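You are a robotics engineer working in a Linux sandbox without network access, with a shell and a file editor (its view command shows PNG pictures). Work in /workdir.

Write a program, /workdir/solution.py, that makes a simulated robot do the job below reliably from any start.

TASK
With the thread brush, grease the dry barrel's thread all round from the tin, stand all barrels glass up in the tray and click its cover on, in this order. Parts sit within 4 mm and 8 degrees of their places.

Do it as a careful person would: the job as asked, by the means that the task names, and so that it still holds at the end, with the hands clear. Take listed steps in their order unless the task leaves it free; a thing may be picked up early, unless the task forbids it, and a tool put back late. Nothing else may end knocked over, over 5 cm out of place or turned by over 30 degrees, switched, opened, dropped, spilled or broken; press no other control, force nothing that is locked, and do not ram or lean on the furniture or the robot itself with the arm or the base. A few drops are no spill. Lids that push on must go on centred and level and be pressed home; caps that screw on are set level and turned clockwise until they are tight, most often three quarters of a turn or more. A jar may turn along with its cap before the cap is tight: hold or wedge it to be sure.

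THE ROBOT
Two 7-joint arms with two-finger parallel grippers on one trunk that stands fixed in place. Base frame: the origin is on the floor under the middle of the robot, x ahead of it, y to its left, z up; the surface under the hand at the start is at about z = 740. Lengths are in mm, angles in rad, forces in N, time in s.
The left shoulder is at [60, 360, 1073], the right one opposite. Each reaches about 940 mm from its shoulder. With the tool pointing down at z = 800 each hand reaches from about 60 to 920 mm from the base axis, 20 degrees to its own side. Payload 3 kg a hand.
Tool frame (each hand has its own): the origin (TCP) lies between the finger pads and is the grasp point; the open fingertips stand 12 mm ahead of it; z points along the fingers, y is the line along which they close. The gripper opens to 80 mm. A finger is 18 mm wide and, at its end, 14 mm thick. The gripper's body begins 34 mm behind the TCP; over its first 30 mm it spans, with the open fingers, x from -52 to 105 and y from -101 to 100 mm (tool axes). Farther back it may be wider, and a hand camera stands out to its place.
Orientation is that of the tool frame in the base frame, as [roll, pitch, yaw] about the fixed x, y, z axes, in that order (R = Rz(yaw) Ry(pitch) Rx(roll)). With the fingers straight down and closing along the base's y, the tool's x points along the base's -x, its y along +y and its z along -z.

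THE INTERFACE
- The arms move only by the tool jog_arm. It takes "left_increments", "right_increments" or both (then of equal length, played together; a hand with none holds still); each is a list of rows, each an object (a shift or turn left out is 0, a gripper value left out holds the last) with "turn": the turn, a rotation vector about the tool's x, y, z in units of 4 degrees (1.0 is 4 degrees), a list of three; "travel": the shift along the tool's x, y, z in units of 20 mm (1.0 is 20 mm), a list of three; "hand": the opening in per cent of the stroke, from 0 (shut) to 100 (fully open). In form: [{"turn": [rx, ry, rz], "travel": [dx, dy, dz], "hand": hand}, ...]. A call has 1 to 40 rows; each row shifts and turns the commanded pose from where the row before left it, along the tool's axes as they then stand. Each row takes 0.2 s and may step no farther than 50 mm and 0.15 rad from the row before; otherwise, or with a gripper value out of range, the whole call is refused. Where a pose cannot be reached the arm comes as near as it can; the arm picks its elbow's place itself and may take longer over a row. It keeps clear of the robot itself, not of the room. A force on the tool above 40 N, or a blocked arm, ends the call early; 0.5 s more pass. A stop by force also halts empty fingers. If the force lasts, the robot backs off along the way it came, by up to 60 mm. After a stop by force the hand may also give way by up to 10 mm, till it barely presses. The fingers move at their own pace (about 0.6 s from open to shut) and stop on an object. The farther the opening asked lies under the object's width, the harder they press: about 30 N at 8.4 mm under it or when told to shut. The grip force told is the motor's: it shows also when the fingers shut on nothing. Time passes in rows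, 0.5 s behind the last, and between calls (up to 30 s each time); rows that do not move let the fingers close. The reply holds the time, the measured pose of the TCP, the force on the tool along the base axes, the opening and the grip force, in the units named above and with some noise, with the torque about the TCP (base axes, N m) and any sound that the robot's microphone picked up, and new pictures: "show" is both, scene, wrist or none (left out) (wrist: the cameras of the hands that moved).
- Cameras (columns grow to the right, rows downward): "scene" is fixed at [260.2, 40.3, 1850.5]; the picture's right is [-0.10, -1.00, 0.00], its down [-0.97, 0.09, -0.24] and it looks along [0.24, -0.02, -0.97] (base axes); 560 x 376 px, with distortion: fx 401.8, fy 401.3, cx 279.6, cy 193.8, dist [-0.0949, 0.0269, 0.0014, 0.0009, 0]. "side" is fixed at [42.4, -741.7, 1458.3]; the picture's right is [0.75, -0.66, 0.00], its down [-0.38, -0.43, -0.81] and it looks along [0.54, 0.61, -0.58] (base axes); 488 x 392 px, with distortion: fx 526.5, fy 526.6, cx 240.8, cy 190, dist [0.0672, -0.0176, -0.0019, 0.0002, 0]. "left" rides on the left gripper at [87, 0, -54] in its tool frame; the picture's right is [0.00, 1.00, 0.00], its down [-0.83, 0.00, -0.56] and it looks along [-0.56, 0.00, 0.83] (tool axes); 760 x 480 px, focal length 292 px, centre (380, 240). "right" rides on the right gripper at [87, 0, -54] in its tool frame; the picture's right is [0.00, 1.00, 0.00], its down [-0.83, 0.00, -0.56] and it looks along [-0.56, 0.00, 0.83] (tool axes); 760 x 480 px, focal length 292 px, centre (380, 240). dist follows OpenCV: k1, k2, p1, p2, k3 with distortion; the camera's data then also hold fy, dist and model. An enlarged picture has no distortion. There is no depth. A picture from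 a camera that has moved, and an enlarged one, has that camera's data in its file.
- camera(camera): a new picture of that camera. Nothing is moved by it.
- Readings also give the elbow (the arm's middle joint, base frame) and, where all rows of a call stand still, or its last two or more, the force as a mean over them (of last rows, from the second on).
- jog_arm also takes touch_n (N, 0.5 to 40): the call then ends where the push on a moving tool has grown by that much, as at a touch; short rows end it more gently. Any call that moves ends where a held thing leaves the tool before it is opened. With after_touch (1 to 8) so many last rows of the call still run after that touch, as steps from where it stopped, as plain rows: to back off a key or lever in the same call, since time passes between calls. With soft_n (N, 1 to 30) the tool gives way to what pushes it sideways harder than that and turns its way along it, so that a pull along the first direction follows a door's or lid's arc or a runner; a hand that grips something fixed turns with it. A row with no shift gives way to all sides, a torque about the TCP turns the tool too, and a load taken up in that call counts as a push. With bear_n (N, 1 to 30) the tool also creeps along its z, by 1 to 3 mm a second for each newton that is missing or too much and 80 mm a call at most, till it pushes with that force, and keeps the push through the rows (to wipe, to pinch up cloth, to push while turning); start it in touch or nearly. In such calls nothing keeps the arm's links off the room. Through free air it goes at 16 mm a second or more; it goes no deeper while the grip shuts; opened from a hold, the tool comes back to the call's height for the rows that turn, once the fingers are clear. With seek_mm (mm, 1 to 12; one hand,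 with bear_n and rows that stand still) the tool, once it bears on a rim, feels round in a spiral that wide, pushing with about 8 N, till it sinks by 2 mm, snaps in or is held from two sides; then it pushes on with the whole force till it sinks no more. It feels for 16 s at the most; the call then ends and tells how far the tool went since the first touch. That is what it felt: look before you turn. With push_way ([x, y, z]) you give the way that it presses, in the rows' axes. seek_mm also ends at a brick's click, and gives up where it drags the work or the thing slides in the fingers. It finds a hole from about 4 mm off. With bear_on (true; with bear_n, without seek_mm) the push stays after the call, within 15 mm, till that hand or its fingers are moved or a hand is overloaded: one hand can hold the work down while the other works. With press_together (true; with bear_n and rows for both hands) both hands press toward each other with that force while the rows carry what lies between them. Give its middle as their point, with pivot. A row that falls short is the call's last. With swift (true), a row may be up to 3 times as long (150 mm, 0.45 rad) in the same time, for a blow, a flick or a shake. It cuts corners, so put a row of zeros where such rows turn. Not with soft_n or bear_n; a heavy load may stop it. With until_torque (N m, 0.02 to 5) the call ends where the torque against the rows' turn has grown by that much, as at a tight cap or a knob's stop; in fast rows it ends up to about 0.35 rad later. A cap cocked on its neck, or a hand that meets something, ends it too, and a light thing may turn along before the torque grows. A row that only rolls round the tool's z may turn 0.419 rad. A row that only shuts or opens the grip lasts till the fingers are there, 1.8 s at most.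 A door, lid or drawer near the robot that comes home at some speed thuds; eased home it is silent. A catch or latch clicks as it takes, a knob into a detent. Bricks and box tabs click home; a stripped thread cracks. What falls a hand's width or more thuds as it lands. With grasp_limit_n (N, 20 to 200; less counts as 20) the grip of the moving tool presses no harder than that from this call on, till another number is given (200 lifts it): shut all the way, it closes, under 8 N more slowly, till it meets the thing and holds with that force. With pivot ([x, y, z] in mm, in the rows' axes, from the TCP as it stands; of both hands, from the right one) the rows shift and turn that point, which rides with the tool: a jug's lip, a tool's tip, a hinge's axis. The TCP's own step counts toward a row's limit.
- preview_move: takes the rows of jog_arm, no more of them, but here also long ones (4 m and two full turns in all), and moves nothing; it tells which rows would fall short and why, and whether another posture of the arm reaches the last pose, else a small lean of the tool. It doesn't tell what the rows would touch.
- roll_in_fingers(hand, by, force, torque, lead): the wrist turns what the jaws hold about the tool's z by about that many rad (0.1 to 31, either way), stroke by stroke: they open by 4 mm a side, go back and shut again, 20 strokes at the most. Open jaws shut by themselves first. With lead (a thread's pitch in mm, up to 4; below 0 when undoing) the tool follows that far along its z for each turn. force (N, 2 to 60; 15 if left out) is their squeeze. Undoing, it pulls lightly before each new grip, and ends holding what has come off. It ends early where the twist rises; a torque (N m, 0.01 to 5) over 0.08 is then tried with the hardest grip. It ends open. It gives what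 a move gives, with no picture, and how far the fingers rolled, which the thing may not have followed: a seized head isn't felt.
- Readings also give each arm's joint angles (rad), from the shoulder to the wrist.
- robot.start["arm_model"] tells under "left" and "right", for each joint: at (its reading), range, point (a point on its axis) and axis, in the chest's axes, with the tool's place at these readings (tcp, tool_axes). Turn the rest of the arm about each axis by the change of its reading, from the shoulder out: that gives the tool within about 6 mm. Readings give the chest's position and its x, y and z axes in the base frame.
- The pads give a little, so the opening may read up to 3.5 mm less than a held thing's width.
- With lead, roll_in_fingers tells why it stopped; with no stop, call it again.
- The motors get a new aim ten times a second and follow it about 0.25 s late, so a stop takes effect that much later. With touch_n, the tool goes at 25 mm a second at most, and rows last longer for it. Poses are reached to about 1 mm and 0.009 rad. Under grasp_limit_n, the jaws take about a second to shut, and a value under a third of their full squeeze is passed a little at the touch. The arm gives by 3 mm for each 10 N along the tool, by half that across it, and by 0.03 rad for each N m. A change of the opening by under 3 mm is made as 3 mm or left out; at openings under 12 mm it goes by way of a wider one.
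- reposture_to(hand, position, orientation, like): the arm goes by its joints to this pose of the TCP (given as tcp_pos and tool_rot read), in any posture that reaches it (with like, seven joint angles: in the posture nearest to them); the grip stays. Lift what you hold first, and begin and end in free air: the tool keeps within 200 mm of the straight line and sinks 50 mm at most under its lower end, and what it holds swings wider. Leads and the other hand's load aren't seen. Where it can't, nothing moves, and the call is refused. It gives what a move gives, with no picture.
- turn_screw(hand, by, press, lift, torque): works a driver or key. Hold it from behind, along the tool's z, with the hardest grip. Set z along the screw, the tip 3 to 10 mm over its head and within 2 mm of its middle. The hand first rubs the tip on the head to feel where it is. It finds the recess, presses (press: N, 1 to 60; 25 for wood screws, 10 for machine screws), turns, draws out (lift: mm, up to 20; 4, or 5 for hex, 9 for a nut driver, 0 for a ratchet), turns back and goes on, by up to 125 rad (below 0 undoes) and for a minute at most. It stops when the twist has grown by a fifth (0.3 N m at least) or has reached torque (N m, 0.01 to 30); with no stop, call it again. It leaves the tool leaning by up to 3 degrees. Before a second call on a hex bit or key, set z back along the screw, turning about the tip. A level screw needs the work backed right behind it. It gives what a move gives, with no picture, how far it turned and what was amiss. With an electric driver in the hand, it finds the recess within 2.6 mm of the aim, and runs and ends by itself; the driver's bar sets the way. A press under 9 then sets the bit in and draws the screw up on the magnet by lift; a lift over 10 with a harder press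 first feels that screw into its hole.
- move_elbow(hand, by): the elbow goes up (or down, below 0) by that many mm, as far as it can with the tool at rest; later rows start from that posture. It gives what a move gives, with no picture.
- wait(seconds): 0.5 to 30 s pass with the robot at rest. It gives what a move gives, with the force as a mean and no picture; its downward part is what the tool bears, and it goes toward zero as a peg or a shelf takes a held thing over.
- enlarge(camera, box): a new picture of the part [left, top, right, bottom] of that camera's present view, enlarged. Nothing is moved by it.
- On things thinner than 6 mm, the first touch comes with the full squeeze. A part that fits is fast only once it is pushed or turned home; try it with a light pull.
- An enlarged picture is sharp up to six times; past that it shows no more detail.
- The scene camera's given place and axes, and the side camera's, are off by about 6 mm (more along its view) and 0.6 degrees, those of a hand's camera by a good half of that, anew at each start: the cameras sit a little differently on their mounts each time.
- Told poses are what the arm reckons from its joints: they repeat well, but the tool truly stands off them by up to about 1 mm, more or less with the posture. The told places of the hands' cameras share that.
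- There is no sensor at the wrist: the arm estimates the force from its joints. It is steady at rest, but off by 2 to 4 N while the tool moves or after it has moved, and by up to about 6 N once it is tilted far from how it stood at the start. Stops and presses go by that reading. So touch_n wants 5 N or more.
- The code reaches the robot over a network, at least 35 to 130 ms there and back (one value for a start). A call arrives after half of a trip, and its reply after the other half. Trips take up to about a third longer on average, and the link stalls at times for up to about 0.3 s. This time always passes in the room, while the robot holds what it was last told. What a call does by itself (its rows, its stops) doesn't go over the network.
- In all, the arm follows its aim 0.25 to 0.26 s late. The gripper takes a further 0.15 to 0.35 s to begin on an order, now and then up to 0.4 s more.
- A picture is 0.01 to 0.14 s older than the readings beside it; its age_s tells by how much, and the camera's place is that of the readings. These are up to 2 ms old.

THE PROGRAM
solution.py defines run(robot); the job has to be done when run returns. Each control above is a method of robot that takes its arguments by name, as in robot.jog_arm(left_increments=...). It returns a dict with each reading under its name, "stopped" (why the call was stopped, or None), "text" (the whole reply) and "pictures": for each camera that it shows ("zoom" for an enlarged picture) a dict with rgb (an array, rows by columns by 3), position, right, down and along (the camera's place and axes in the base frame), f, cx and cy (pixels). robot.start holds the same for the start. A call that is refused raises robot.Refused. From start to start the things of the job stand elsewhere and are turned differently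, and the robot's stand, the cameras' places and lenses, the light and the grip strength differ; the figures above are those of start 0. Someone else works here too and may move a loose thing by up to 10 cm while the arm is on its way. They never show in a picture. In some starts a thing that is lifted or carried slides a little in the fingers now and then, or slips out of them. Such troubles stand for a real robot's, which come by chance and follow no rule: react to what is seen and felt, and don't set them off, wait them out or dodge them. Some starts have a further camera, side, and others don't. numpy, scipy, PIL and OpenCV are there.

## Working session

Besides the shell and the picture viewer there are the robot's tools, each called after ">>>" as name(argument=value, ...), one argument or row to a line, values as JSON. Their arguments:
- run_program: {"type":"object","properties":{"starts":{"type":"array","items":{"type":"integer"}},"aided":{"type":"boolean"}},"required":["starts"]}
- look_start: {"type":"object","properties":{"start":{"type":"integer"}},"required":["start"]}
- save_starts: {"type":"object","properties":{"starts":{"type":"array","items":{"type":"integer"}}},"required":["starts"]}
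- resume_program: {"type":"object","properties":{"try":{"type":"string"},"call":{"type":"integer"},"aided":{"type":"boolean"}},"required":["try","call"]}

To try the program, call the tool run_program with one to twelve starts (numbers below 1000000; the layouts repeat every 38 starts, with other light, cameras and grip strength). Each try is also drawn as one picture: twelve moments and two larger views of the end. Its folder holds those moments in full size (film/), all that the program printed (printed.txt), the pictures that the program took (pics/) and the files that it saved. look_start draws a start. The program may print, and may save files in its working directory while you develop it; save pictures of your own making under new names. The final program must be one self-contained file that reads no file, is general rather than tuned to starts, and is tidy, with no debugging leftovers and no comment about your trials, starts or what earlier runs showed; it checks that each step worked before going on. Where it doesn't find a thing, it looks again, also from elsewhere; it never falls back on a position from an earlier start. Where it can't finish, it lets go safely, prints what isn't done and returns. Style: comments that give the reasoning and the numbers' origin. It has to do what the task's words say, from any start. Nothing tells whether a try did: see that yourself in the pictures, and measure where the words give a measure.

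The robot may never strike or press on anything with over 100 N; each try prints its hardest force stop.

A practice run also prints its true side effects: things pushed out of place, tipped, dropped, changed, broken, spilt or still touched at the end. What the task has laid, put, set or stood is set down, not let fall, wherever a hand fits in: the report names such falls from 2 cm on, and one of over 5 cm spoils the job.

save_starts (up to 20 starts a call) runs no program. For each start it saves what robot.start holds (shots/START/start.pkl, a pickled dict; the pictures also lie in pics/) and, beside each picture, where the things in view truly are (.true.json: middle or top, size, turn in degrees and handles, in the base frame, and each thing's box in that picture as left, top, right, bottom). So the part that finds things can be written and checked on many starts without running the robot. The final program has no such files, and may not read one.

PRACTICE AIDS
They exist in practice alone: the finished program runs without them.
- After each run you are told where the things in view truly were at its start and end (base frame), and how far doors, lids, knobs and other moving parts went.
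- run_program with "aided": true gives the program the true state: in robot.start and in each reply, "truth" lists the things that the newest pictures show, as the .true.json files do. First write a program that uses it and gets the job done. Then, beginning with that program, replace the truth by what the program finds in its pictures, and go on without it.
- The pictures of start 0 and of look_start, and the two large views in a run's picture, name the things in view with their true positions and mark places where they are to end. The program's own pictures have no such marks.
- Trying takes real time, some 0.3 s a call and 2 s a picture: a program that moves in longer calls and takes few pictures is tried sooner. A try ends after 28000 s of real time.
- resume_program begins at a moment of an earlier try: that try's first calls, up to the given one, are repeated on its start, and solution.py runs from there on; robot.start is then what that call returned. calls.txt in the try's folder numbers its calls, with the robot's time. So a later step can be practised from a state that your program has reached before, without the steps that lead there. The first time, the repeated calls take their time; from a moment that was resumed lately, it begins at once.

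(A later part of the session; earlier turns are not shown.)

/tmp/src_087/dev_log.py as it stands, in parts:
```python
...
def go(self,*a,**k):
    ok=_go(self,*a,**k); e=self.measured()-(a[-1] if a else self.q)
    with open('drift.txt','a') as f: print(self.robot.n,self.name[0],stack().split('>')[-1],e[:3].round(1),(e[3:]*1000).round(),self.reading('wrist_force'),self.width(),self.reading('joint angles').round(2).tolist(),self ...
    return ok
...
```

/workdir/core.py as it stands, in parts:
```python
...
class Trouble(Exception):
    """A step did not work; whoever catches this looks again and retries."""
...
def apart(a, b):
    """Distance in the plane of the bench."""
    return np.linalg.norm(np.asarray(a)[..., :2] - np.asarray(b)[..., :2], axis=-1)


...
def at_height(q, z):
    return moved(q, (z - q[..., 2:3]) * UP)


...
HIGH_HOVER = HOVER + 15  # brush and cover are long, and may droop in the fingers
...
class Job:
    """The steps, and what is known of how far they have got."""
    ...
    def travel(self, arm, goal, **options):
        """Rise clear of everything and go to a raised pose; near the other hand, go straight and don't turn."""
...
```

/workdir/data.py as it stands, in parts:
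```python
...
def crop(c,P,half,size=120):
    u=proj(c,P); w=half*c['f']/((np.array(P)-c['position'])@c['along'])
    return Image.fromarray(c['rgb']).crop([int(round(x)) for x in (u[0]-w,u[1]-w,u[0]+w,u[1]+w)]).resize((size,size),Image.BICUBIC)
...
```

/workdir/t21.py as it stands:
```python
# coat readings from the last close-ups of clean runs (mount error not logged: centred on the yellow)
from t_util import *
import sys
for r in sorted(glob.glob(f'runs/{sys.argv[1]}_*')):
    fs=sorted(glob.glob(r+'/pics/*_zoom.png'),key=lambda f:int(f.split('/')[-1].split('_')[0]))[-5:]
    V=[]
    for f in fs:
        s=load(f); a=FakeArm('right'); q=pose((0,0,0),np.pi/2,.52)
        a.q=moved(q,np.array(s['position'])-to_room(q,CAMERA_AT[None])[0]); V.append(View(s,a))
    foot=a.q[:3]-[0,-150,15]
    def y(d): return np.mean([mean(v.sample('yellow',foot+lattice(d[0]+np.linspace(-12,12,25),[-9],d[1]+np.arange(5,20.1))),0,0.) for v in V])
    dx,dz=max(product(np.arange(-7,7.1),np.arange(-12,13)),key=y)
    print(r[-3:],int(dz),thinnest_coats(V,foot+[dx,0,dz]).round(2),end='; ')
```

```bash
cd /workdir && cat src/50_find.py
```

```text
# --------------------------------------------------------------------------
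# Finding things: a rough search in the maps from above, then a fit of the outline
# --------------------------------------------------------------------------
class Outline:
    """Edges found in a picture within some mm of the expected outline of a convex thing."""

    def __init__(self, view, points, kind, reach_mm):
        u = view.pixels(points)
        self.view = view
        self.scale = view.f / np.linalg.norm(points.mean(0) - view.told_place)
        corners = cv2.convexHull(u.astype(np.float32), returnPoints=False)[:, 0]
        loop = np.r_[corners, corners[0]]
        run = np.r_[0, np.cumsum(np.linalg.norm(np.diff(u[loop], axis=0), axis=1))]
        at = np.linspace(0, run[-1], int(np.clip(run[-1] / 3, 16, 90)), endpoint=False)
        leg = np.searchsorted(run, at, side='right') - 1
        first, second = loop[leg], loop[leg + 1]
        share = ((at - run[leg]) / np.diff(run)[leg])[:, None]
        middle = view.pixels(points[first] * (1 - share) + points[second] * share)
        normal = unit((u[second] - u[first])[:, ::-1] * [1, -1])
        normal *= np.sign(np.sum((middle - u.mean(0)) * normal, 1, keepdims=True))

        # The edge is where the map falls most steeply going outward, over a span that outlasts blur.
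        span = max(1.5, view.f / 400)
        steps = np.arange(-1, 1.001, 0.05) * max(reach_mm * self.scale, 2.0)
        along = middle[:, None] + steps[:, None] * normal[:, None]
        fall = view.read(kind, along - span * normal[:, None]) - view.read(kind, along + span * normal[:, None])
        seen = ~np.isnan(fall).any(1)
        fall = np.nan_to_num(fall)
        best = fall.argmax(1)
        peak = fall.max(1)
        near = np.abs(steps - steps[best][:, None]) <= span + steps[1] - steps[0]
        weight = np.maximum(fall - 0.7 * peak[:, None], 0) * near + 1e-9
        offset = np.sum(weight * steps, 1) / weight.sum(1)
        good = seen & (peak > 0.25) & (best > 0) & (best < len(steps) - 1)
        self.count, self.seen = len(at), seen.sum()
        self.first, self.second, self.share, self.normal = first[good], second[good], share[good], normal[good]
        self.found = (middle + offset[:, None] * normal)[good]

    def misses(self, points):
        """How many pixels the found edges lie outside this outline."""
        u = self.view.pixels(points[self.first] * (1 - self.share) + points[self.second] * self.share)
        return np.sum((self.found - u) * self.normal, 1)


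def fit(outlines_of, start, slack, kind='thing', reaches=(6, 3, 1.5)):
    """Adjust numbers so that outlines lie on the edges; outlines_of(numbers) lists (view, points).

    slack is how far each number may plausibly be from its start. One more unknown takes up what
    blur and sharpening add to every outline. Edges are sought within a shrinking reach, and those
    far off count for little. Also returns the share of the outline that is confirmed."""
    start, slack = np.r_[start, 0.0], np.r_[slack, 0.3]
    x = start.copy()
    for reach in reaches:
        found = [Outline(view, points, kind, reach) for view, points in outlines_of(x[:-1])]

        def misses(x):
            return np.concatenate([o.misses(points) - x[-1] for o, (_, points) in zip(found, outlines_of(x[:-1]))])
        tolerance = np.concatenate([np.full(len(o.found), max(0.4, o.scale * reach / 8)) for o in found])

        def cost(x):
            r = misses(x) / tolerance
            return np.r_[np.sign(r) * np.sqrt(np.log1p(r * r)), (x - start) / slack]
        x = least_squares(cost, x, x_scale=slack, max_nfev=12).x
    close = np.concatenate([np.full(len(o.found), max(1.0, 0.7 * o.scale)) for o in found])
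    whole = max(sum(o.seen for o in found), 0.5 * sum(o.count for o in found))
    return x[:-1], np.sum(np.abs(misses(x)) < close) / whole


class Thing:
    """A thing that lies flat: place is the middle of its underside."""

    def __init__(self, shape, place, yaw=0.0, kind='thing'):
        self.shape, self.place, self.yaw, self.kind = shape, np.array(place, float), yaw, kind

    def at(self, points):
        return placed(np.atleast_2d(points), self.place, self.yaw)

    def own(self, points):
        """Points of the room in the thing's own frame."""
        d = np.asarray(points) - self.place
        c, s = np.cos(self.yaw), np.sin(self.yaw)
        return np.stack([c * d[..., 0] + s * d[..., 1], c * d[..., 1] - s * d[..., 0], d[..., 2]], -1)

    def distance(self, points, half=None, height=None):
        """Distance of points from the box round the thing, below 0 inside it."""
        half = self.shape[:, :2].max(0) if half is None else half
        d = self.own(points)
        d = np.concatenate([np.abs(d[..., :2]) - half, d[..., 2:] - (height or self.shape[:, 2].max())], -1)
        return np.linalg.norm(np.maximum(d, 0), axis=-1) + np.minimum(d.max(-1), 0)

    def points(self):
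        return self.at(self.shape)

    def varied(self, x):
        return Thing(self.shape, self.place + [x[0], x[1], 0], self.yaw + x[2], self.kind)

    def refine(self, views):
        """Fit place and yaw; they are kept only if half the outline is confirmed."""
        x, confirmed = fit(lambda x: [(view, self.varied(x).points()) for view in views], [0, 0, 0], [8, 8, 0.1],
                           self.kind, (10, 5, 3, 1.5))
        if confirmed > 0.5:
            self.place, self.yaw = self.place + [x[0], x[1], 0], self.yaw + x[2]
        return confirmed > 0.5

    def is_in_place(self, views, trust=0.0):
        """A rough check for views that show only a part, or an edge in shadow.

        The place moves toward what they show by the share given as trust."""
        seen = self.varied([0, 0, 0])
        if seen.refine(views) and apart(seen.points(), self.points()).max() > 8:
            return False
        self.place, self.yaw = self.place + trust * (seen.place - self.place), self.yaw + trust * (seen.yaw - self.yaw)
        x, y, z = self.shape.max(0) - [12, 12, 0]
        top = self.at(lattice(np.linspace(-x, x, 12), np.linspace(-y, y, 6), [z]))
        return mean(ramp(np.concatenate([view.sample(self.kind, top) for view in views]), 0.4, 0.6), 0, 1.0) > 0.9


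def frame_of(axis):
    """Axes whose third is the given one."""
    x = unit(np.cross([0.31, 0.57, 0.76], axis))
    return np.stack([x, np.cross(axis, x), axis], -1)


class Rod:
    """A round thing: place is its middle.

    grips tells where along its axis it may be taken when it doesn't stand, the best place first."""
    kind = 'thing'

    def __init__(self, shape, place, axis, grips):
        self.shape, self.place, self.axis, self.grips = shape, np.array(place, float), np.array(axis, float), grips

    @property
    def upright(self):
        return self.axis[2] > 0.9

    def at(self, along):
        return self.place + np.multiply.outer(along, self.axis)

    def points(self):
        return self.shape @ frame_of(self.axis).T + self.place

    def distance(self, points):
        radius, _, half = self.shape.max(0)
        along = (points - self.place) @ self.axis
        d = np.stack([np.linalg.norm(points - self.at(along), axis=-1) - radius, np.abs(along) - half], -1)
        return np.linalg.norm(np.maximum(d, 0), axis=-1) + np.minimum(d.max(-1), 0)


class Barrel(Rod):
    """Its axis points from the foot to the glass; staged means that the robot has set it down here."""

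    def __init__(self, place, axis, grips=(10, 4, -2)):
        super().__init__(BARREL, place, axis, grips)
        self.dry = self.staged = False

    def varied(self, x):
        return Barrel(self.place + [x[0], x[1], 0], placed(self.axis[None], np.zeros(3), x[2])[0])

    def glass_at(self, views, radius):
        return mean([mean(view.sample('glass', self.place + ring(radius, BARREL_HEIGHT / 2))) for view in views])

    def is_reversed(self, views):
        """The glass is 21 mm wide and the lens in the foot 13; lying, the thread is nearer the foot."""
        if self.upright:
            return self.glass_at(views, 8.5) < 0.5 * self.glass_at(views, 3)
        return greasiness(views, self.place, -self.axis) > greasiness(views, self.place, self.axis)

    def refine(self, views):
        """Fit the place if enough of the outline stands out; returns whether a barrel is there."""
        x, confirmed = fit(lambda x: [(v, self.varied(x).points()) for v in views], [0, 0, 0], [5, 5, 0.2], 'dim')
        new = self.varied(x)
        before, after = (barrel_likeness(views, barrel.place, barrel.axis) for barrel in (self, new))
        if confirmed > 0.55 or confirmed > 0.1 and after > max(0.45, before - confirmed):
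            self.place, self.axis = new.place, new.axis
            return True
        # Before the black tray it has no outline at all, and only its glass shows that it is there.
        return before > 0.45 or self.upright and self.glass_at(views, 8) - self.glass_at(views, 13.5) > 0.4


def side_points(view, place, axis, heights, angles=(-0.7, 0, 0.7)):
    """Points on the side of barrels that faces the camera, how squarely it is seen, and its two directions."""
    sight = unit(view.told_place - place)
    facing = sight - axis * np.sum(sight * axis, -1, keepdims=True)
    front = unit(facing)
    across = np.cross(axis, front)
    points = [place + h * axis + BARREL_RADIUS * (front * np.cos(a) + across * np.sin(a))
              for h in heights for a in angles]
    return np.array(points), np.linalg.norm(facing, axis=-1), front, across


def greasiness(views, place, axis):
    """How yellow the thread is: a greased one is tan, a dry one black. Near, square views count most."""
    total = weight = 1e-9
    for view in views:
        points, square, _, _ = side_points(view, place, axis, (-9, -6, -3))
        value = mean(view.sample('yellow', points))
        if not np.isnan(value):
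            w = 1e5 * ramp(square, 0.35, 0.6) / np.sum((view.told_place - place) ** 2)
            total, weight = total + w * value, weight + w
    return total / weight


def thinnest_coats(views, foot):
    """For the thread's lower and upper half, how yellow the barest patch is, as a share of a full coat.

    A full coat has about 17 % less blue than green. The barrel may have slid in the fingers and
    the camera be some mm off, so the thread is taken to be at the height where the yellow is."""
    def patches(lift):
        heights, angles = lift + np.arange(0, 5, 0.25), np.linspace(-0.15, 0.15, 7)
        return [[1 - mean(view.sample('blue', side_points(view, foot, UP, row + heights, angle + angles)[0]), 0, 1.0)
                 for view in views for angle in (-0.48, -0.16, 0.16, 0.48)] for row in (6.5, 13.5)]
    yellow = max((patches(lift) for lift in range(-9, 10)), key=np.mean)
    return np.min(yellow, 1) / max(np.median(yellow), 0.13)


def find_slide(views, points):
    """How far a held barrel, its points given in the tool frame, has slid out along the fingers."""
    for view in views:
        view.hidden[:] = 0
    x, _ = fit(lambda x: [(v, to_room(v.q, points + x)) for v in views], [0, 0, 0], [2, 1, 5], 'dim', (8, 5, 3, 1.5))
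    return x[2]


def barrel_likeness(views, place, axis, explained=None):
    """0 to 1 for barrels in these poses: filled outline, dark collar, glass, free ground all round.

    explained holds, for each view, the pixels that belong to other barrels."""
    scores, weights = [], []
    for i, view in enumerate(views):
        def seen(kind, points, otherwise=np.nan):
            return mean(view.sample(kind, np.array(points), explained and explained[i]), 0, otherwise)
        collar, square, front, across = side_points(view, place, axis, (7, 13))
        thread = side_points(view, place, axis, (-10, -3))[0]
        sight = unit(view.told_place - place)
        end_on = np.sum(sight * axis, -1)
        face = [place + 18 * axis + 5.5 * d for d in (front, -front, across, -across)]
        lengthwise = np.cross(across, sight)
        lengthwise = lengthwise * (18 * square + BARREL_RADIUS * np.abs(end_on) + 5)[..., None]
        around = [place + h * axis + s * 17 * across for h in (-11, 0, 11) for s in (-1, 1)]
        around += [place + s * lengthwise + t * 4 * across for s in (-1, 1) for t in (-1, 1)]
        inside = view.sample('thing', np.array([*collar, *thread, *face]), explained and explained[i])
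        dark = 1 - ramp(square, 0.2, 0.5) * (1 - seen('dark', collar, 0.5))
        glass = ramp(seen('glass', face, 0.3), 0.1, 0.6)
        # A dark background is forgiven as far as glass or a greased thread tell a barrel from it.
        telling = np.maximum(glass * ramp(end_on, 0.2, 0.5), seen('yellow', thread, 0) * ramp(square, 0.3, 0.6))
        free = 1 - 0.7 * seen('dark', around, 0.5) - 0.3 * seen('thing', around, 0.5) + 0.3 * telling
        glass = 1 - ramp(end_on, 0.2, 0.5) * (1 - glass)
        scores.append(mean(inside) ** 2 * (0.2 + 0.8 * dark) * (0.2 + 0.8 * glass) * ramp(free, 0.3, 0.9))
        nearness = 300 / np.linalg.norm(view.told_place - place, axis=-1)
        weights.append(np.mean(~np.isnan(inside), 0) ** 2 * nearness ** 2)
    return np.nansum(np.multiply(scores, weights), 0) / (np.sum(weights, 0) + 0.02)


def find_mat(views):
    """The mat as a Thing, or None if there is no pink patch of at least 200 mm by 200."""
    mask = (mean(from_above(views, 'mat', MAT), 0, 0.0) > 0.6).astype(np.uint8)
    count, labels, stats, _ = cv2.connectedComponentsWithStats(mask)
    if count < 2 or stats[1:, 4].max() * CELL ** 2 < 40000:
        return None
    points = GRID[labels == 1 + stats[1:, 4].argmax()][:, :2].astype(np.float32)
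    middle, size, angle = cv2.minAreaRect(points)
    return Thing(rounded(size[0] + CELL, size[1] + CELL, 0.1, 12), (*middle, BENCH), np.radians(angle))


def ground_under(mat, place):
    return np.where(mat.distance(np.asarray(place) * [1, 1, 0]) < 4, MAT, BENCH)


def footprints(views, mat, kinds=('thing',)):
    """Where the ground is covered in every view: things stand there, rather than just hide it."""
    ground = GRID + (ground_under(mat, GRID) + 1)[..., None] * UP
    seen = np.max([[view.sample(kind, ground) for view in views] for kind in kinds], 0)
    return np.nan_to_num(np.fmin.reduce(seen), nan=0.4)


def search(shape, kind, mat, inside, outside, yaws=np.arange(0, np.pi, 0.07)):
    """Places for a flat thing, the likeliest first: one map high within its outline, the other round it."""
    inside, outside = (image[::2, ::2].astype(np.float32) for image in (inside, outside))
    half = int(np.linalg.norm(shape[:, :2], axis=1).max() / (2 * CELL)) + 6
    scores = []
    for yaw in yaws:
        kernel = np.zeros((2 * half + 1,) * 2, np.uint8)
        corners = placed(shape, np.zeros(3), yaw)[:, 1::-1] / (2 * CELL) + half
        cv2.fillConvexPoly(kernel, cv2.convexHull(np.round(corners).astype(np.int32)), 1)
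        border = cv2.dilate(kernel, np.ones((9, 9))) - cv2.dilate(kernel, np.ones((3, 3)))
        scores.append(cv2.filter2D(inside, -1, kernel / kernel.sum(), borderType=cv2.BORDER_CONSTANT)
                      * cv2.filter2D(outside, -1, border / border.sum(), borderType=cv2.BORDER_CONSTANT))
    scores, spots = np.array(scores), GRID[::2, ::2]
    for _ in range(6):
        k, i, j = np.unravel_index(scores.argmax(), scores.shape)
        if scores[k, i, j] > 0.3:
            yield Thing(shape, spots[i, j] + UP * ground_under(mat, spots[i, j]), yaws[k], kind)
        scores[:, apart(spots, spots[i, j]) < 50] = 0


def tray_places(views, mat):
    dark, thing = (mean(from_above(views, kind, MAT + TRAY_HEIGHT), 0, 0.4) for kind in ('dark', 'thing'))
    return search(TRAY, 'thing', mat, dark, 1 - thing)


def tin_places(views, mat):
    pale = mean(from_above(views, 'pale', MAT + GREASE_LEVEL), 0, 0.4)
    return search(TIN, 'pale', mat, pale, 1 - pale, [0.0])


def cover_places(views, mat):
    """The clear cover veils the ground, but is neither black like the tray nor white like a carton."""
    covered = ramp(footprints(views, mat, ('thing', 'film')), 0.1, 0.4)
    dark, pale = (mean(from_above(views, kind, MAT), 0, 0.4) for kind in ('dark', 'pale'))
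    return search(COVER, 'film', mat, covered * (1 - dark) * (1 - 0.8 * pale), 1 - covered)


def likeliest(candidates, views):
    """The first candidate whose outline is confirmed, else the first as roughly found, else None."""
    candidates = list(candidates)
    return next((thing for thing in candidates if thing.refine(views)), next(iter(candidates), None))


def find_barrels(views, mat, taken, count):
    """Up to so many barrels, standing or lying, outside the cells marked as taken; the best first."""
    ground = ground_under(mat, GRID)
    filled = mean([view.sample('thing', GRID + (ground + 14)[..., None] * UP) for view in views])
    open_cells = (cv2.blur(np.nan_to_num(filled).astype(np.float32), (5, 5)) > 0.7) & ~taken
    spots, floor = GRID[open_cells], ground[open_cells]
    coarse = np.all(spots[:, :2] % (2 * CELL) == 0, axis=1)
    places = [spots + (floor + 18)[:, None] * UP]
    axis = [np.tile(UP, (len(spots), 1))]
    for angle in np.arange(16) * np.pi / 8:
        places.append((spots + (floor + BARREL_RADIUS)[:, None] * UP)[coarse])
        axis.append(np.tile(heading(angle), (coarse.sum(), 1)))
    places, axis = np.vstack(places), np.vstack(axis)

    # What one barrel explains in the pictures is no evidence for another.
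    explained = [np.zeros(view.shape, np.uint8) for view in views]
    barrels = []
    while len(places) and len(barrels) < count:
        # Standing is favoured a little, since a lying barrel has 16 headings to match by chance.
        score = barrel_likeness(views, places, axis, explained) * (0.88 + 0.12 * axis[:, 2])
        best = score.argmax()
        if score[best] < 0.55:
            break
        barrel = Barrel(places[best], axis[best])
        if barrel.is_reversed(views):
            barrel.axis = -barrel.axis
        barrel.refine(views)
        barrels.append(barrel)
        for view, mask in zip(views, explained):
            view.paint(mask, barrel.points(), 1.5)
        keep = (score > 0.4) & (apart(places, barrel.place) > 22)
        places, axis = places[keep], axis[keep]
    return barrels


def stray_likeness(views, place, axis, floor):
    """Like barrel_likeness, on the black tray: only a greased thread and an upturned glass stand out there."""
    totals, weights = 0.0, 0.7
    for view in views:
        thread, square, front, across = side_points(view, place, axis, (-11.5, -8, -3, 0.5), (-1.2, -0.5, 0, 0.5, 1.2))
        border = [*side_points(view, place, axis, (-15.5, 4, 8))[0],
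                  *(place + h * axis + s * 14.5 * across for h in (-11, -5.5, 0) for s in (-1, 1))]
        face = [place + 18 * axis + 7.5 * d for d in (front, -front, across, -across)]
        thread, border, face = (np.where(np.array(points)[..., 2] > floor, view.sample(kind, np.array(points)), np.nan)
                                for kind, points in (('yellow', thread), ('yellow', border), ('glass', face)))
        weight = np.array([ramp(square, 0.3, 0.7) * np.mean(~np.isnan(thread), 0),
                           ramp(axis[:, 2], 0.9, 1) * np.mean(~np.isnan(face), 0)])
        totals += weight * [mean(thread, 0, 0.0) - mean(border, 0, 0.3), mean(face, 0, 0.0) / 2]
        weights += weight
    return np.sum(totals / weights, 0)


def find_stray(views, tray, filled):
    """A barrel that has fallen onto the tray, or None: it stands or lies on top, or leans in a pocket."""
    ways = np.array([heading(k * np.pi / 8) for k in range(16)])
    spots = tray.at(lattice(np.arange(-93, 94, 3), np.arange(-48, 49, 3), [TRAY_HEIGHT]))
    tries = [(spots + 18 * UP, UP)] + [(spots + BARREL_RADIUS * UP, way) for way in ways]
    tries += [(tray.at(POCKETS[~filled]) + 26.5 * UP + 7 * way, way * np.sin(tilt) + UP * np.cos(tilt))
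              for way in ways for tilt in (0.5, 0.8, 1.1, 2.1, 2.4)]
    places, axis = np.vstack([p for p, _ in tries]), np.vstack([np.tile(a, (len(p), 1)) for p, a in tries])
    best = stray_likeness(views, places, axis, spots[0, 2]).argmax()
    places = places[best] + lattice(np.arange(-3, 3.1), np.arange(-3, 3.1), [0])
    scores = stray_likeness(views, places, np.tile(axis[best], (len(places), 1)), spots[0, 2])
    # One that leans is taken by its upper end. Which way one lies can't be told, so its thread is taken.
    grips = np.sign(axis[best, 2]) * np.array([10, 4]) if axis[best, 2] else (-5, 1)
    return Barrel(places[scores.argmax()], axis[best], grips) if scores.max() > 0.25 else None


def glass_in_pockets(views, tray):
    """For each pocket, how much of a glass shows where a seated barrel's top would be."""
    face = np.vstack([ring(3, BARREL_HEIGHT, 6), ring(7, BARREL_HEIGHT, 12)])
    seen = np.array([mean(view.sample('glass', tray.at(POCKETS)[:, None] + face), 1) for view in views])
    return np.ma.median(np.ma.masked_invalid(seen), 0).filled(0)


def calibrate(arms, views, things, doubt):
    """Find how each hand's camera sits on its mount from how things shift between its views.

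    The slack is what the robot's description gives, a good 3 mm and 0.3 degrees, times the doubt.
    Each arm also stands a little off its told pose, so that the two may place a thing 4 mm apart:
    their views are shifted to meet halfway at the first of the things."""
    def outlines_of(x):
        arm.mount_error = x[:6]
        shapes = [thing.varied(change).points() for thing, change in zip(things, x[6:].reshape(-1, 3))]
        return [(view, points) for view in views if view.arm is arm for points in shapes]
    slack = np.r_[doubt * np.array([3, 3, 5, 0.4, 0.4, 0.4]), np.tile([4, 4, 0.05], len(things))]
    shifts = {}
    for arm in arms:
        x, _ = fit(outlines_of, np.r_[arm.mount_error, np.zeros(3 * len(things))], slack, reaches=(9, 6, 3, 1.5))
        arm.mount_error, shifts[arm] = x[:6], x[6:8]
    for view in views:
        view.told_place[:2] -= np.clip(shifts[view.arm] - mean(list(shifts.values())), -3, 3)


class Backdrop:
    """The leaflet and whatever else stands behind the mat.

    The leaflet leans back by 27 degrees; 25 are allowed for."""
    LEAN = 0.44

    def __init__(self, views, mat, others):
        behind = (GRID[..., 0] > mat.place[0]) & (mat.distance(GRID) > 0)
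        for thing in others:
            behind &= thing.distance(GRID) > 15
        solid = ((footprints(views, mat) > 0.5) & behind).astype(np.uint8)
        # Whatever is no wider than a barrel does not belong to it.
        solid = np.maximum.accumulate(cv2.morphologyEx(solid, cv2.MORPH_OPEN, np.ones((7, 23))), 0)
        self.gaps = cv2.distanceTransform(1 - solid, cv2.DIST_L2, 5).clip(0, 500) * CELL - 3

    def distance(self, points):
        foot = points[..., :2] - np.maximum(points[..., 2:] - BENCH, 0) * [np.tan(self.LEAN), 0]
        index = np.moveaxis((foot - GRID[0, 0, :2]) / CELL, -1, 0)
        return map_coordinates(self.gaps, index, order=1, mode='nearest') * np.cos(self.LEAN)


def brush_match(views, lines, parts):
    """0 to 1: how well the brush's colours stand out along lines, each two points with the tip last."""
    back, tip = lines[..., :1, :], lines[..., 1:, :]
    way, scores = unit(tip - back), []
    for kind, first, last in parts:
        behind, across, _ = lattice(np.arange(first - 6, last + 6, 2) + 0.5, np.arange(-7.5, 8), [0]).T
        inside = (behind > first) & (behind < last) & (np.abs(across) < 4)
        for view in views:
            flat = unit(np.cross(way, tip - view.told_place))
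            seen = view.sample(kind, tip - behind[:, None] * way + across[:, None] * flat)
            scores.append(mean(seen[..., inside], -1) - mean(seen[..., ~inside], -1))
    return np.nansum(scores, 0) / np.maximum(np.sum(~np.isnan(scores), 0), len(parts))


def brush_frame(line):
    """Rows: along the brush, sideways and upward."""
    way = unit(line[1] - line[0])
    side = unit(np.cross(way, UP))
    return np.array([way, side, np.cross(side, way)])


def fit_brush(views, lines, parts, slack):
    """The best of the lines, adjusted till it fits the pictures; None if it doesn't.

    slack is how far each of the two points may plausibly move along the brush, sideways and upward."""
    line, slack = lines[brush_match(views, lines, parts).argmax()], np.ravel(slack)
    moves = np.eye(6)[slack > 0].reshape(-1, 2, 3) @ brush_frame(line)

    def cost(x):
        return 0.03 * np.sum((x / slack[slack > 0]) ** 2) - brush_match(views, line + np.tensordot(x, moves, 1), parts)
    simplex = 2 * np.eye(len(moves) + 1, len(moves), -1)
    options = {'initial_simplex': simplex, 'xatol': 0.1, 'fatol': 0.01}
    best = minimize(cost, simplex[0], method='Nelder-Mead', options=options)
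    return line + np.tensordot(best.x, moves, 1) if -best.fun > 0.3 else None


class Brush(Rod):
    """Its axis points to the tuft. The grips keep the fingers off the posts of the rest."""

    def __init__(self, place, axis):
        super().__init__(BRUSH, place, axis, (-15, 5, -35, 25, -78, 71, -88, 80))
        self.yaw, self.ends = np.arctan2(axis[1], axis[0]), self.at([-BRUSH_HALF, BRUSH_HALF])

    @staticmethod
    def fitted(views, lines, slack):
        line = fit_brush(views, lines, (TUFT, RED, WHITE), slack)
        if line is None:
            return None
        way = unit(line[1] - line[0])
        return Brush(line[1] - BRUSH_HALF * way, way)

    def seen_in(self, view):
        """The brush as one view shows it, if it is still about here; heights can't be told, and stay."""
        shifts = lattice(np.arange(-9, 10, 3), np.arange(-6, 7, 3), [0]) @ brush_frame(self.ends)
        return Brush.fitted([view], self.ends + shifts[:, None], [[0, 30, 0], [30, 30, 0]])


def find_brush(views):
    """The brush, level or propped up on something, or None. The search begins at the red of its handle."""
    lines = []
    for z in np.arange(BENCH + 4, MAT + 45, 6):
        red = mean(from_above(views, 'red', z), 0, 0.0)
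        count, labels, stats, _ = cv2.connectedComponentsWithStats((red > 0.25).astype(np.uint8))
        for k in np.flatnonzero(stats[1:, 4] > 30) + 1:
            spots, weights = GRID[labels == k], red[labels == k]
            spread, ways = np.linalg.eigh(np.cov(spots[:, :2].T, aweights=weights))
            width, length = np.sqrt(12 * spread)
            if 35 < length < 75 and width < 20:  # the band is 57 mm by 9
                middle, half = np.average(spots, 0, weights) + z * UP, (RED[1] + RED[2]) / 2
                lines += [middle + np.outer([half - 2 * BRUSH_HALF, half], unit([*(sign * ways[:, 1]), slope]))
                          for sign in (-1, 1) for slope in np.arange(-0.4, 0.41, 0.1)]
    return Brush.fitted(views, np.array(lines), [[0, 30, 30], [30, 30, 30]]) if lines else None


def find_held_brush(views, line):
    """Where a held brush truly runs, as its points at the grip and at the tip; None if it is not seen."""
    shifts = lattice(np.arange(-15, 16, 5), np.arange(-6, 7, 3), np.arange(-60, 61, 2.5)) @ brush_frame(line)
    return fit_brush(views, line + shifts[:, None] * [[0], [1]], (TUFT, RED), [[0, 0, 5], [30, 30, 30]])
```

```bash
cd /workdir && cat t_util.py && ls runs/087_start253/pics | wc -l && ls runs/087_start253/pics | tail -30 && grep -n "left the tool" runs/087_start253/calls.txt | cut -c1-200; sed -n 1,5p runs/087_start253/calls.txt | cut -c1-200; cat src/dev_log.py src/dev_c3.py
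```

```text
from data import *
import subprocess,time

exec(open('core.py').read())
class FakeArm:
    def __init__(s,name): s.name=name; s.mount_error=np.zeros(6); s.w=80; s.load=None
    def measured(s): return s.q
    def width(s): return s.w
def views_of(run):
    S,T=shots(run); A={h:FakeArm(h) for h in('left','right')}; V=[]
    for s in S:
        a=A[s['hand']]; a.q=np.array(s['q']); v=View(s,a); v.tag=s['tag']; v.s=s; V.append(v)
    return V,T,A
def gray(m,sc=1.):
    m=np.nan_to_num(m,nan=.5); im=Image.fromarray((np.clip(m,0,1)*255).astype(np.uint8)[::-1,::-1]).convert('RGB')
    return im.resize((int(im.size[0]*sc),int(im.size[1]*sc)),Image.LANCZOS)
def job_views(run,want):
    S,T=shots(run); V=[]
    for s in S:
        if want(s):
            a=FakeArm(s['hand']); a.q=np.array(s['q']); a.w=s['w']; a.mount_error=np.array(s['mount']); L=s['loads'][s['hand']]
            a.load=L and Load(Thing(COVER,[0,0,0],0,'film' if len(L)==len(COVER) else 'thing'),np.array(L),None,None); v=View(s,a); v.s=s; V.append(v)
    return V
def raw_surveys(run):
    """Pictures of each survey in a clean run (8 in a row, the first at height 1060)."""
    fs=sorted([f for f in glob.glob(run+'/pics/*.png') if '/000_' not in f and 'zoom' not in f],key=lambda f:int(f.split('/')[-1].split('_')[0]))
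    out=[]; P=[]
    for f in fs:
        d=json.load(open(f.replace('.png','.json'))); R=np.array([d['right'],d['down'],d['along']]).T@CAMERA_AXES.T
        q=np.r_[np.array(d['position'])-R@CAMERA_AT,Rotation.from_matrix(R@FINGERS_DOWN).as_euler('ZYX')*[1,-1,1]]; P.append((f,q))
    for i,(f,q) in enumerate(P):
        if 'left' in f and abs(q[2]-1060)<3 and i+8<=len(P): out.append(P[i:i+8])
    return out
def raw_views(pics,A):
    V=[]
    for f,q in pics:
        a=A['left' if 'left' in f else 'right']; a.q=q; V.append(View(load(f),a))
    return V
606
963_right.json
963_right.png
965_right.json
965_right.png
968_right.json
968_right.png
972_right.json
972_right.png
974_right.json
974_right.png
976_right.json
976_right.png
978_right.json
978_right.png
980_right.json
980_right.png
982_right.json
982_right.png
987_left.json
987_left.png
989_left.json
989_left.png
991_left.json
991_left.png
993_left.json
993_left.png
997_right.json
997_right.png
999_right.json
999_right.png
1 2.7 s jog_arm
2 4.1 s jog_arm
3 6.7 s jog_arm
4 7.6 s jog_arm
5 11.0 s jog_arm

import json,sys,traceback
_run=run
class Spy:
    def __init__(s,robot): s.r=robot; s.start=robot.start; s.Refused=robot.Refused; s.n=0; s.log=[]; s.T=list(robot.start.get('truth',[])); s.t=0
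    def __getattr__(s,k):
        f=getattr(s.r,k)
        def g(**a):
            try: r=f(**a)
            except s.Refused as e: print('  REFUSED',k,stack(),e); raise
            s.n+=1; s.t=r.get('t',s.t)
            if k=='jog_arm':
                note=[l for l in r['text'].split('\n') if 'heard' in l or 'out of reach' in l]
                if note or r['stopped']: print('  #',s.n,stack(),r['stopped'],note)
            if k=='reposture_to': print('   unwind',s.n,a['hand'],stack().split('>')[-1],np.round(a['like'],2).tolist(),r[a['hand']+'_joint angles'],r['stopped'])
            s.last=r
            return r
        return g
def stack(): return '>'.join(f.name for f in traceback.extract_stack() if f.name in Job.__dict__ and f.name!='work')
def looker(_look):
  def look(self,*a):
    v=_look(self,*a); s=self.robot; job=s.job
    s.log.append(dict(tag=stack(),n=s.n,hand=self.name,truth=s.last.get('truth',[]),pos=v.told_place.tolist(),q=v.q.tolist(),w=self.width(),mount=self.mount_error.tolist(),
        qs={a.name:a.measured().tolist() for a in job.arms},loads={a.name:a.load and a.load.points.tolist() for a in job.arms},filled=job.scene and job.scene.filled.tolist()))
    json.dump(dict(log=s.log,things=[]),open('log.json','w'))
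    if self.load:
        mid=to_room(v.q,self.load.points).mean(0) ; T=s.last.get('truth',[])
        T=[t for t in T if ('barrel' if isinstance(self.load.thing,Barrel) else 'brush' if self.load.width<10 else 'cover') in t['name']]
        if T:
            t=min(T,key=lambda t:np.linalg.norm(mid-t['centre'])); exp=mid+(UP*-4.33*0 if 0 else 0)
            if isinstance(self.load.thing,Barrel): P=to_room(v.q,self.load.points); exp=(P[:24].mean(0)+P[48:].mean(0))/2
            print('   held',s.n,t['name'][:9],((t['centre']-exp)@axes(v.q)).round(1),'tilt',t['tilt'])
    return v
  return look
Arm.look=looker(Arm.look); Arm.look_closely=looker(Arm.look_closely)
_init=Job.__init__
def init(self,robot): _init(self,robot); robot.job=self
Job.__init__=init
_ff=Job.first_feasible
def ff(self,plans):
    plans=sorted(plans,key=lambda p:p.cost); p=_ff(self,plans); print('plan',self.robot.n,'t',round(self.robot.t),stack().split('>')[0],[i for i,x in enumerate(plans) if x is p][0],p.arm.name,round(p.cost,1),p.take[:5].round(1).tolist(),p.put[:5].round(1).tolist()); return p
Job.first_feasible=ff
_lower=Job.lower
def lower(self,arm,q): h=_lower(self,arm,q); print('   lower',round(h,1),arm.reading('wrist_force')); return h
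Job.lower=lower
_go=Arm.go
def go(self,*a,**k):
    ok=_go(self,*a,**k); e=self.measured()-(a[-1] if a else self.q)
    with open('drift.txt','a') as f: print(self.robot.n,self.name[0],stack().split('>')[-1],e[:3].round(1),(e[3:]*1000).round(),self.reading('wrist_force'),self.width(),self.reading('joint angles').round(2).tolist(),self.reading('elbow').round().tolist(),self.q[:5].round(1).tolist(),file=f)
    return ok
Arm.go=go
def run(robot):
    import contextlib
    with open('out.txt','w',buffering=1) as f, contextlib.redirect_stdout(f): _run(Spy(robot))
_mb=Job.measure_brush
def mb(self): c=_mb(self); print('   cream',c); return c
Job.measure_brush=mb
_tc=thinnest_coats
def thinnest_coats(*a): c=_tc(*a); print('   coat',c); return c

_init0=Job.__init__
def init0(self,robot):
    _init0(self,robot); self.greased=True
Job.__init__=init0
```

```bash
cd /workdir && python3 t21.py 087 2>&1 | tail -20; ls runs/086_start235/pics | head -70 | tr '\n' ' '
```

```text
246 2 [0.96 0.95]; 247 1 [0.95 0.93]; 248 7 [0.9  0.86]; 249 5 [0.95 0.82]; 250 3 [0.9  0.89]; 251 0 [0.89 0.8 ]; 252 0 [0.92 0.91]; 253 3 [0.86 0.84]; 254 5 [0.94 0.91]; 255 0 [0.9  0.86]; 256 0 [0.92 0.91]; 257 6 [0.89 0.86]; 313_left.json 313_left.png 315_left.json 315_left.png 317_left.json 317_left.png 319_left.json 319_left.png 323_right.json 323_right.png 325_right.json 325_right.png 328_right.json 328_right.png 330_right.json 330_right.png 334_right.json 334_right.png 336_right.json 336_right.png 338_right.json 338_right.png 341_right.json 341_right.png 343_right.json 343_right.png 345_right.json 345_right.png 348_right.json 348_right.png 355_scene.json 355_scene.png 356_right.json 356_right.png 363_left.json 363_left.png 365_left.json 365_left.png 367_left.json 367_left.png 369_left.json 369_left.png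 373_right.json 373_right.png 376_right.json 376_right.png 378_right.json 378_right.png 380_right.json 380_right.png 385_right.json 385_right.png 387_right.json 387_right.png 389_right.json 389_right.png 392_right.json 392_right.png 394_right.json 394_right.png 396_right.json 396_right.png 401_left.json 401_left.png 403_left.json 403_left.png 405_left.json 405_left.png 407_left.json 407_left.png 
```

```bash
cd /workdir && cat > src/dev_cd.py <<'EOF'

# practice only: let the cover go part way to the tray
_lay = Job.lay_cover_on
rng = np.random.default_rng()
DROPS = FRACTIONS
HOME = []
def lay(self, arm, put):
    if not HOME: HOME.extend([arm.q.copy(), put.copy()])
    if DROPS:
        f = rng.uniform(*DROPS.pop(0)); a, b = HOME; b = at_height(b, HIGH_HOVER)
        a = a.copy(); b = b.copy(); a[4:] = b[4:] = put[4:]
        d = round((put[3] - b[3]) / np.pi) * np.pi; a[3] += d; b[3] += d
        there = a + f * (b - a); there[:2] += rng.normal(0, 12, 2); way = (b - a) / apart(a, b)
        self.travel(arm, there - 30 * way)
        arm.go(there + 40 * way, step=10, opening=34, rest=3)
        T = [t for t in self.robot.r.camera(camera='scene')['truth'] + self.robot.r.camera(camera=arm.name)['truth'] if 'cover' in t['name']]
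        print('DROPPED', round(f, 2), 'at', arm.q.round(1).tolist(), T[:1])
        raise Trouble('dropped')
    return _lay(self, arm, put)
Job.lay_cover_on = lay
PATIENCE = PAT
EOF
cat > cd.sh <<'EOF'
cd /workdir; cat src/dev_log.py src/dev_c3.py src/dev_cd.py | sed "s/FRACTIONS/$1/; s/= PAT$/= $2/" > src/dev_tmp.py && ./mk.sh dev_tmp.py
EOF
sh cd.sh "[(0.45,0.9)]" 1
python3 - <<'EOF'
from PIL import Image
import glob
a=[Image.open('/workdir/runs/086_start235/pics/%s_right.png'%n) for n in (392,394,396)]
import json
fs=sorted(glob.glob('/workdir/runs/087_start253/pics/*right.png'),key=lambda f:int(f.split('/')[-1].split('_')[0]))
print([f.split('/')[-1] for f in fs[-12:]])
b=[Image.open(f) for f in fs[-3:]]
W=Image.new('RGB',(3*500,2*400))
for r,row in enumerate((a,b)):
    for c,im in enumerate(row): W.paste(im.crop((130,0,630,400)),(c*500,r*400))
W.save('/workdir/view/a.png')
EOF
```

```text
['1051_right.png', '1053_right.png', '1069_right.png', '1071_right.png', '1073_right.png', '1075_right.png', '1079_right.png', '1081_right.png', '1083_right.png', '1085_right.png', '1087_right.png', '1089_right.png']
```

View /workdir/view/a.png

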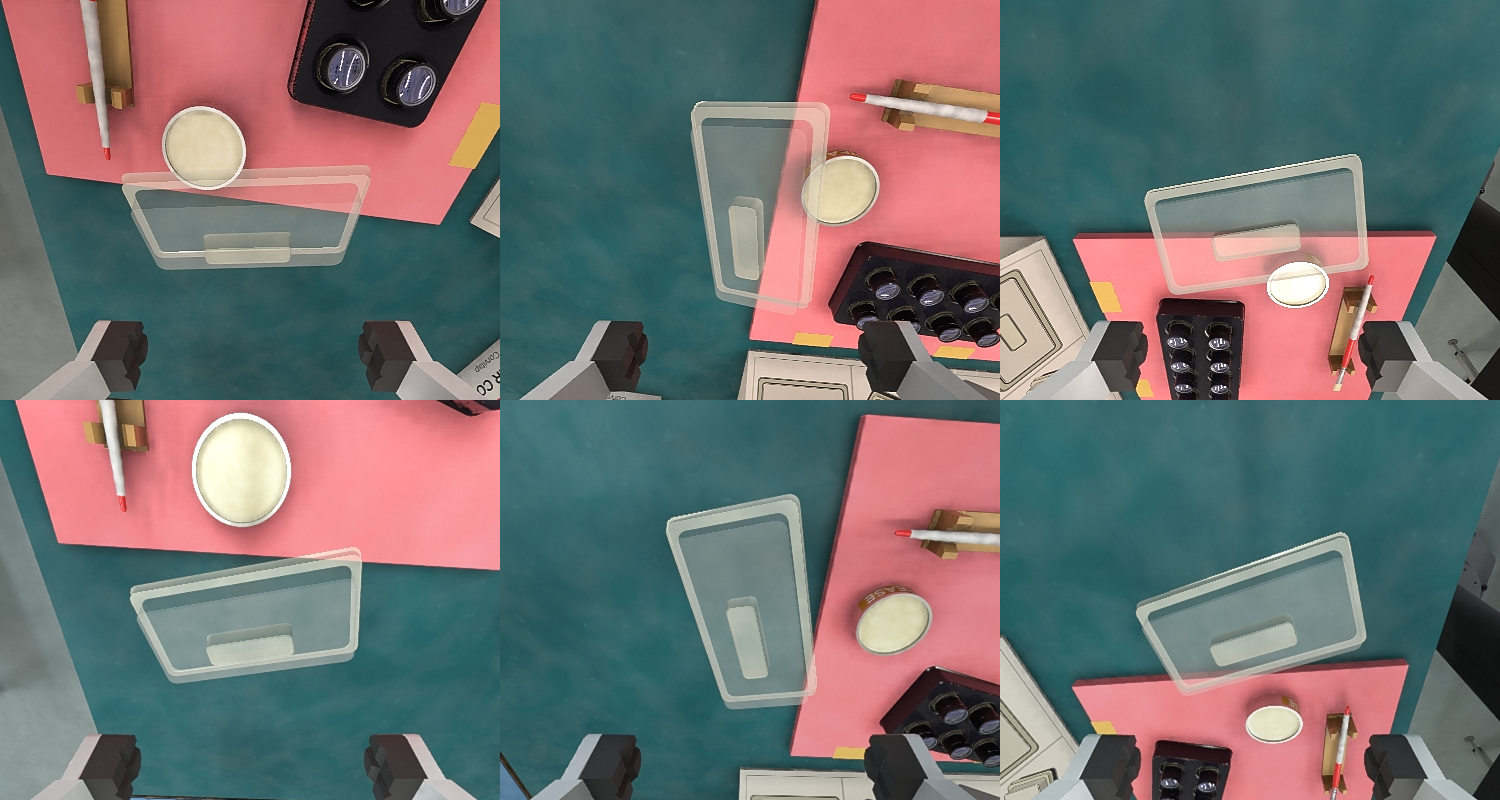

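```bash
cd /workdir && tail -22 solution.py && for s in 247 248 250 252 255 256; do echo -n "$s: "; tail -45 runs/087_start$s/calls.txt | awk '{printf "%s:%s ", $1, substr($4,1,3)}'; echo; done
```

```text
Job.__init__=init0

# practice only: let the cover go part way to the tray
_lay = Job.lay_cover_on
rng = np.random.default_rng()
DROPS = [(0.45,0.9)]
HOME = []
def lay(self, arm, put):
    if not HOME: HOME.extend([arm.q.copy(), put.copy()])
    if DROPS:
        f = rng.uniform(*DROPS.pop(0)); a, b = HOME; b = at_height(b, HIGH_HOVER)
        a = a.copy(); b = b.copy(); a[4:] = b[4:] = put[4:]
        d = round((put[3] - b[3]) / np.pi) * np.pi; a[3] += d; b[3] += d
        there = a + f * (b - a); there[:2] += rng.normal(0, 12, 2); way = (b - a) / apart(a, b)
        self.travel(arm, there - 30 * way)
        arm.go(there + 40 * way, step=10, opening=34, rest=3)
        T = [t for t in self.robot.r.camera(camera='scene')['truth'] + self.robot.r.camera(camera=arm.name)['truth'] if 'cover' in t['name']]
        print('DROPPED', round(f, 2), 'at', arm.q.round(1).tolist(), T[:1])
        raise Trouble('dropped')
    return _lay(self, arm, put)
Job.lay_cover_on = lay
PATIENCE = 1
247: 267:pre 268:jog 269:cam 270:jog 271:jog 272:jog 273:jog 274:jog 275:cam 276:jog 277:jog 278:jog 279:jog 280:jog 281:jog 282:jog 283:pre 284:jog 285:cam 286:jog 287:cam 288:jog 289:cam 290:jog 291:cam 292:jog 293:cam 294:jog 295:cam 296:pre 297:jog 298:cam 299:jog 300:jog 301:jog 302:jog 303:cam 304:jog 305:jog 306:jog 307:jog 308:jog 309:jog 310:jog 311:jog 
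248: 273:jog 274:jog 275:jog 276:jog 277:jog 278:cam 279:jog 280:jog 281:jog 282:jog 283:jog 284:pre 285:jog 286:cam 287:jog 288:cam 289:jog 290:cam 291:jog 292:cam 293:jog 294:cam 295:jog 296:cam 297:pre 298:jog 299:cam 300:jog 301:jog 302:jog 303:jog 304:cam 305:jog 306:jog 307:jog 308:jog 309:jog 310:jog 311:jog 312:jog 313:jog 314:jog 315:jog 316:jog 317:rep 
250: 280:jog 281:cam 282:jog 283:jog 284:jog 285:jog 286:jog 287:cam 288:jog 289:jog 290:jog 291:jog 292:jog 293:jog 294:jog 295:pre 296:jog 297:cam 298:jog 299:cam 300:jog 301:cam 302:jog 303:cam 304:jog 305:cam 306:jog 307:cam 308:pre 309:jog 310:cam 311:jog 312:jog 313:jog 314:jog 315:cam 316:jog 317:jog 318:jog 319:jog 320:jog 321:jog 322:jog 323:jog 324:rep 
252: 287:cam 288:jog 289:jog 290:jog 291:jog 292:jog 293:cam 294:jog 295:jog 296:jog 297:jog 298:jog 299:pre 300:jog 301:cam 302:jog 303:cam 304:jog 305:cam 306:jog 307:cam 308:jog 309:cam 310:jog 311:cam 312:pre 313:jog 314:cam 315:jog 316:jog 317:jog 318:jog 319:cam 320:jog 321:jog 322:jog 323:jog 324:jog 325:jog 326:jog 327:jog 328:jog 329:jog 330:jog 331:jog 
255: 293:jog 294:jog 295:pre 296:jog 297:cam 298:jog 299:jog 300:jog 301:jog 302:jog 303:cam 304:jog 305:jog 306:jog 307:jog 308:jog 309:pre 310:jog 311:cam 312:jog 313:cam 314:jog 315:cam 316:jog 317:cam 318:jog 319:cam 320:jog 321:cam 322:pre 323:jog 324:cam 325:jog 326:jog 327:jog 328:jog 329:cam 330:jog 331:jog 332:jog 333:jog 334:jog 335:jog 336:jog 337:jog 
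256: 275:jog 276:jog 277:pre 278:jog 279:cam 280:jog 281:jog 282:jog 283:jog 284:jog 285:cam 286:jog 287:jog 288:jog 289:jog 290:jog 291:pre 292:jog 293:cam 294:jog 295:cam 296:jog 297:cam 298:jog 299:cam 300:jog 301:cam 302:jog 303:cam 304:pre 305:jog 306:cam 307:jog 308:jog 309:jog 310:jog 311:cam 312:jog 313:jog 314:jog 315:jog 316:jog 317:jog 318:jog 319:jog 
```

>>> resume_program(
  try="085_start235",
  call=266,
  aided=true,
)

```text
start 235: the program ran to its end; ended at 669 s after 68 calls; force stops 0; side effects: none; picture: runs/088_start235/film.png
truly, at the start (base frame, mm): thread brush middle [470.0, -145.0, 774.0], turned 90.0 degrees; dry barrel middle [673.0, 225.0, 770.0], turned -99.0 degrees; small blister tray middle [647.0, -102.0, 763.0], turned -94.0 degrees; finished barrel middle [688.0, 31.0, 770.0], turned -7.0 degrees; finished barrel middle [737.0, -64.0, 770.0], turned 127.0 degrees; finished barrel middle [558.0, -81.0, 770.0], turned 2.0 degrees; finished barrel middle [505.0, 197.0, 770.0], turned -107.0 degrees; finished barrel middle [536.0, -29.0, 770.0], turned 105.0 degrees; finished barrel middle [489.0, 24.0, 770.0], turned 4.0 degrees; finished barrel middle [564.0, 236.0, 770.0], turned -157.0 degrees; small clear cover middle [539.0, -446.0, 762.0], turned 144.0 degrees; grease tin middle [539.0, -235.0, 762.0], turned -77.0 degrees; lot hole plate middle [595.0, 127.0, 754.0], turned -95.0 degrees; tray leaflet middle [891.0, -68.0, 873.0], turned -91.0 degrees
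truly, at the end (base frame, mm): thread brush middle [469.0, -145.0, 774.0], turned 90.0 degrees; dry barrel middle [674.0, -36.0, 774.0], turned -119.0 degrees; small blister tray middle [647.0, -102.0, 763.0], turned -94.0 degrees; finished barrel middle [623.0, -125.0, 774.0], turned 4.0 degrees; finished barrel middle [619.0, -167.0, 774.0], turned 152.0 degrees; finished barrel middle [665.0, -172.0, 774.0], turned 35.0 degrees; finished barrel middle [629.0, -33.0, 774.0], turned -158.0 degrees; finished barrel middle [668.0, -126.0, 774.0], turned 90.0 degrees; finished barrel middle [671.0, -80.0, 774.0], turned -14.0 degrees; finished barrel middle [626.0, -78.0, 774.0], turned 166.0 degrees; small clear cover middle [605.0, -233.0, 793.0], turned -147.0 degrees; grease tin middle [539.0, -235.0, 762.0], turned -77.0 degrees
```

```bash
cd /workdir && grep -v unwind runs/088_start235/out.txt | cut -c1-260; ls runs | tail -3
```

```text
plan 22 t 571 close_tray 0 right 1.0 [541.2, -447.3, 784.8, -0.6, -0.2] [647.4, -101.6, 812.3, 1.5, -0.2]
plan 35 t 604 close_tray 0 right 1.0 [538.1, -446.9, 784.8, -0.6, -0.2] [646.0, -102.7, 812.3, 1.5, -0.2]
DROPPED 0.67 at [615.2, -182.1, 857.2, 1.0, -0.2, 0.0] [{'name': 'small clear cover', 'centre': [605.0, -233.0, 793.0], 'size': [195.0, 105.0, 45.0], 'yaw': -147.0, 'tilt': 20, 'foot_top_z': [742.0, 845.0]}]
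Starting over from a fresh look: dropped
Starting over from a fresh look: 2 of the barrels not seen on the bench or in a pocket
Not done: standing all barrels in the tray, clicking the cover on
087_start256
087_start257
088_start235
```

>>> resume_program(
  try="087_start247",
  call=282,
  aided=true,
)

```text
start 247: the program ran to its end; ended at 701 s after 82 calls; force stops 0; side effects: none; picture: runs/089_start247/film.png
truly, at the start (base frame, mm): thread brush middle [520.0, -195.0, 774.0], turned 90.0 degrees; dry barrel middle [545.0, 46.0, 770.0], turned -79.0 degrees; small blister tray middle [686.0, -136.0, 763.0], turned 9.0 degrees; finished barrel middle [621.0, 192.0, 770.0], turned 149.0 degrees; finished barrel middle [576.0, -26.0, 770.0], turned -30.0 degrees; finished barrel middle [723.0, -31.0, 770.0], turned -87.0 degrees; finished barrel middle [723.0, 189.0, 770.0], turned 9.0 degrees; finished barrel middle [506.0, -57.0, 770.0], turned 3.0 degrees; finished barrel middle [800.0, 157.0, 770.0], turned 36.0 degrees; finished barrel middle [637.0, -32.0, 770.0], turned -126.0 degrees; small clear cover middle [702.0, -517.0, 762.0], turned -79.0 degrees; lot hole plate middle [653.0, 85.0, 754.0], turned -80.0 degrees; grease tin middle [659.0, -253.0, 762.0], turned -81.0 degrees
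truly, at the end (base frame, mm): thread brush middle [520.0, -193.0, 774.0], turned 90.0 degrees; dry barrel middle [662.0, -117.0, 774.0], turned -83.0 degrees; small blister tray middle [686.0, -136.0, 763.0], turned 9.0 degrees; finished barrel middle [706.0, -109.0, 774.0], turned 118.0 degrees; finished barrel middle [755.0, -148.0, 774.0], turned -16.0 degrees; finished barrel middle [617.0, -123.0, 774.0], turned -106.0 degrees; finished barrel middle [668.0, -160.0, 774.0], turned 28.0 degrees; finished barrel middle [749.0, -103.0, 774.0], turned -18.0 degrees; finished barrel middle [623.0, -169.0, 774.0], turned 45.0 degrees; finished barrel middle [712.0, -154.0, 774.0], turned -131.0 degrees; small clear cover middle [690.0, -301.0, 784.0], turned -127.0 degrees; grease tin middle [659.0, -253.0, 762.0], turned -81.0 degrees
```

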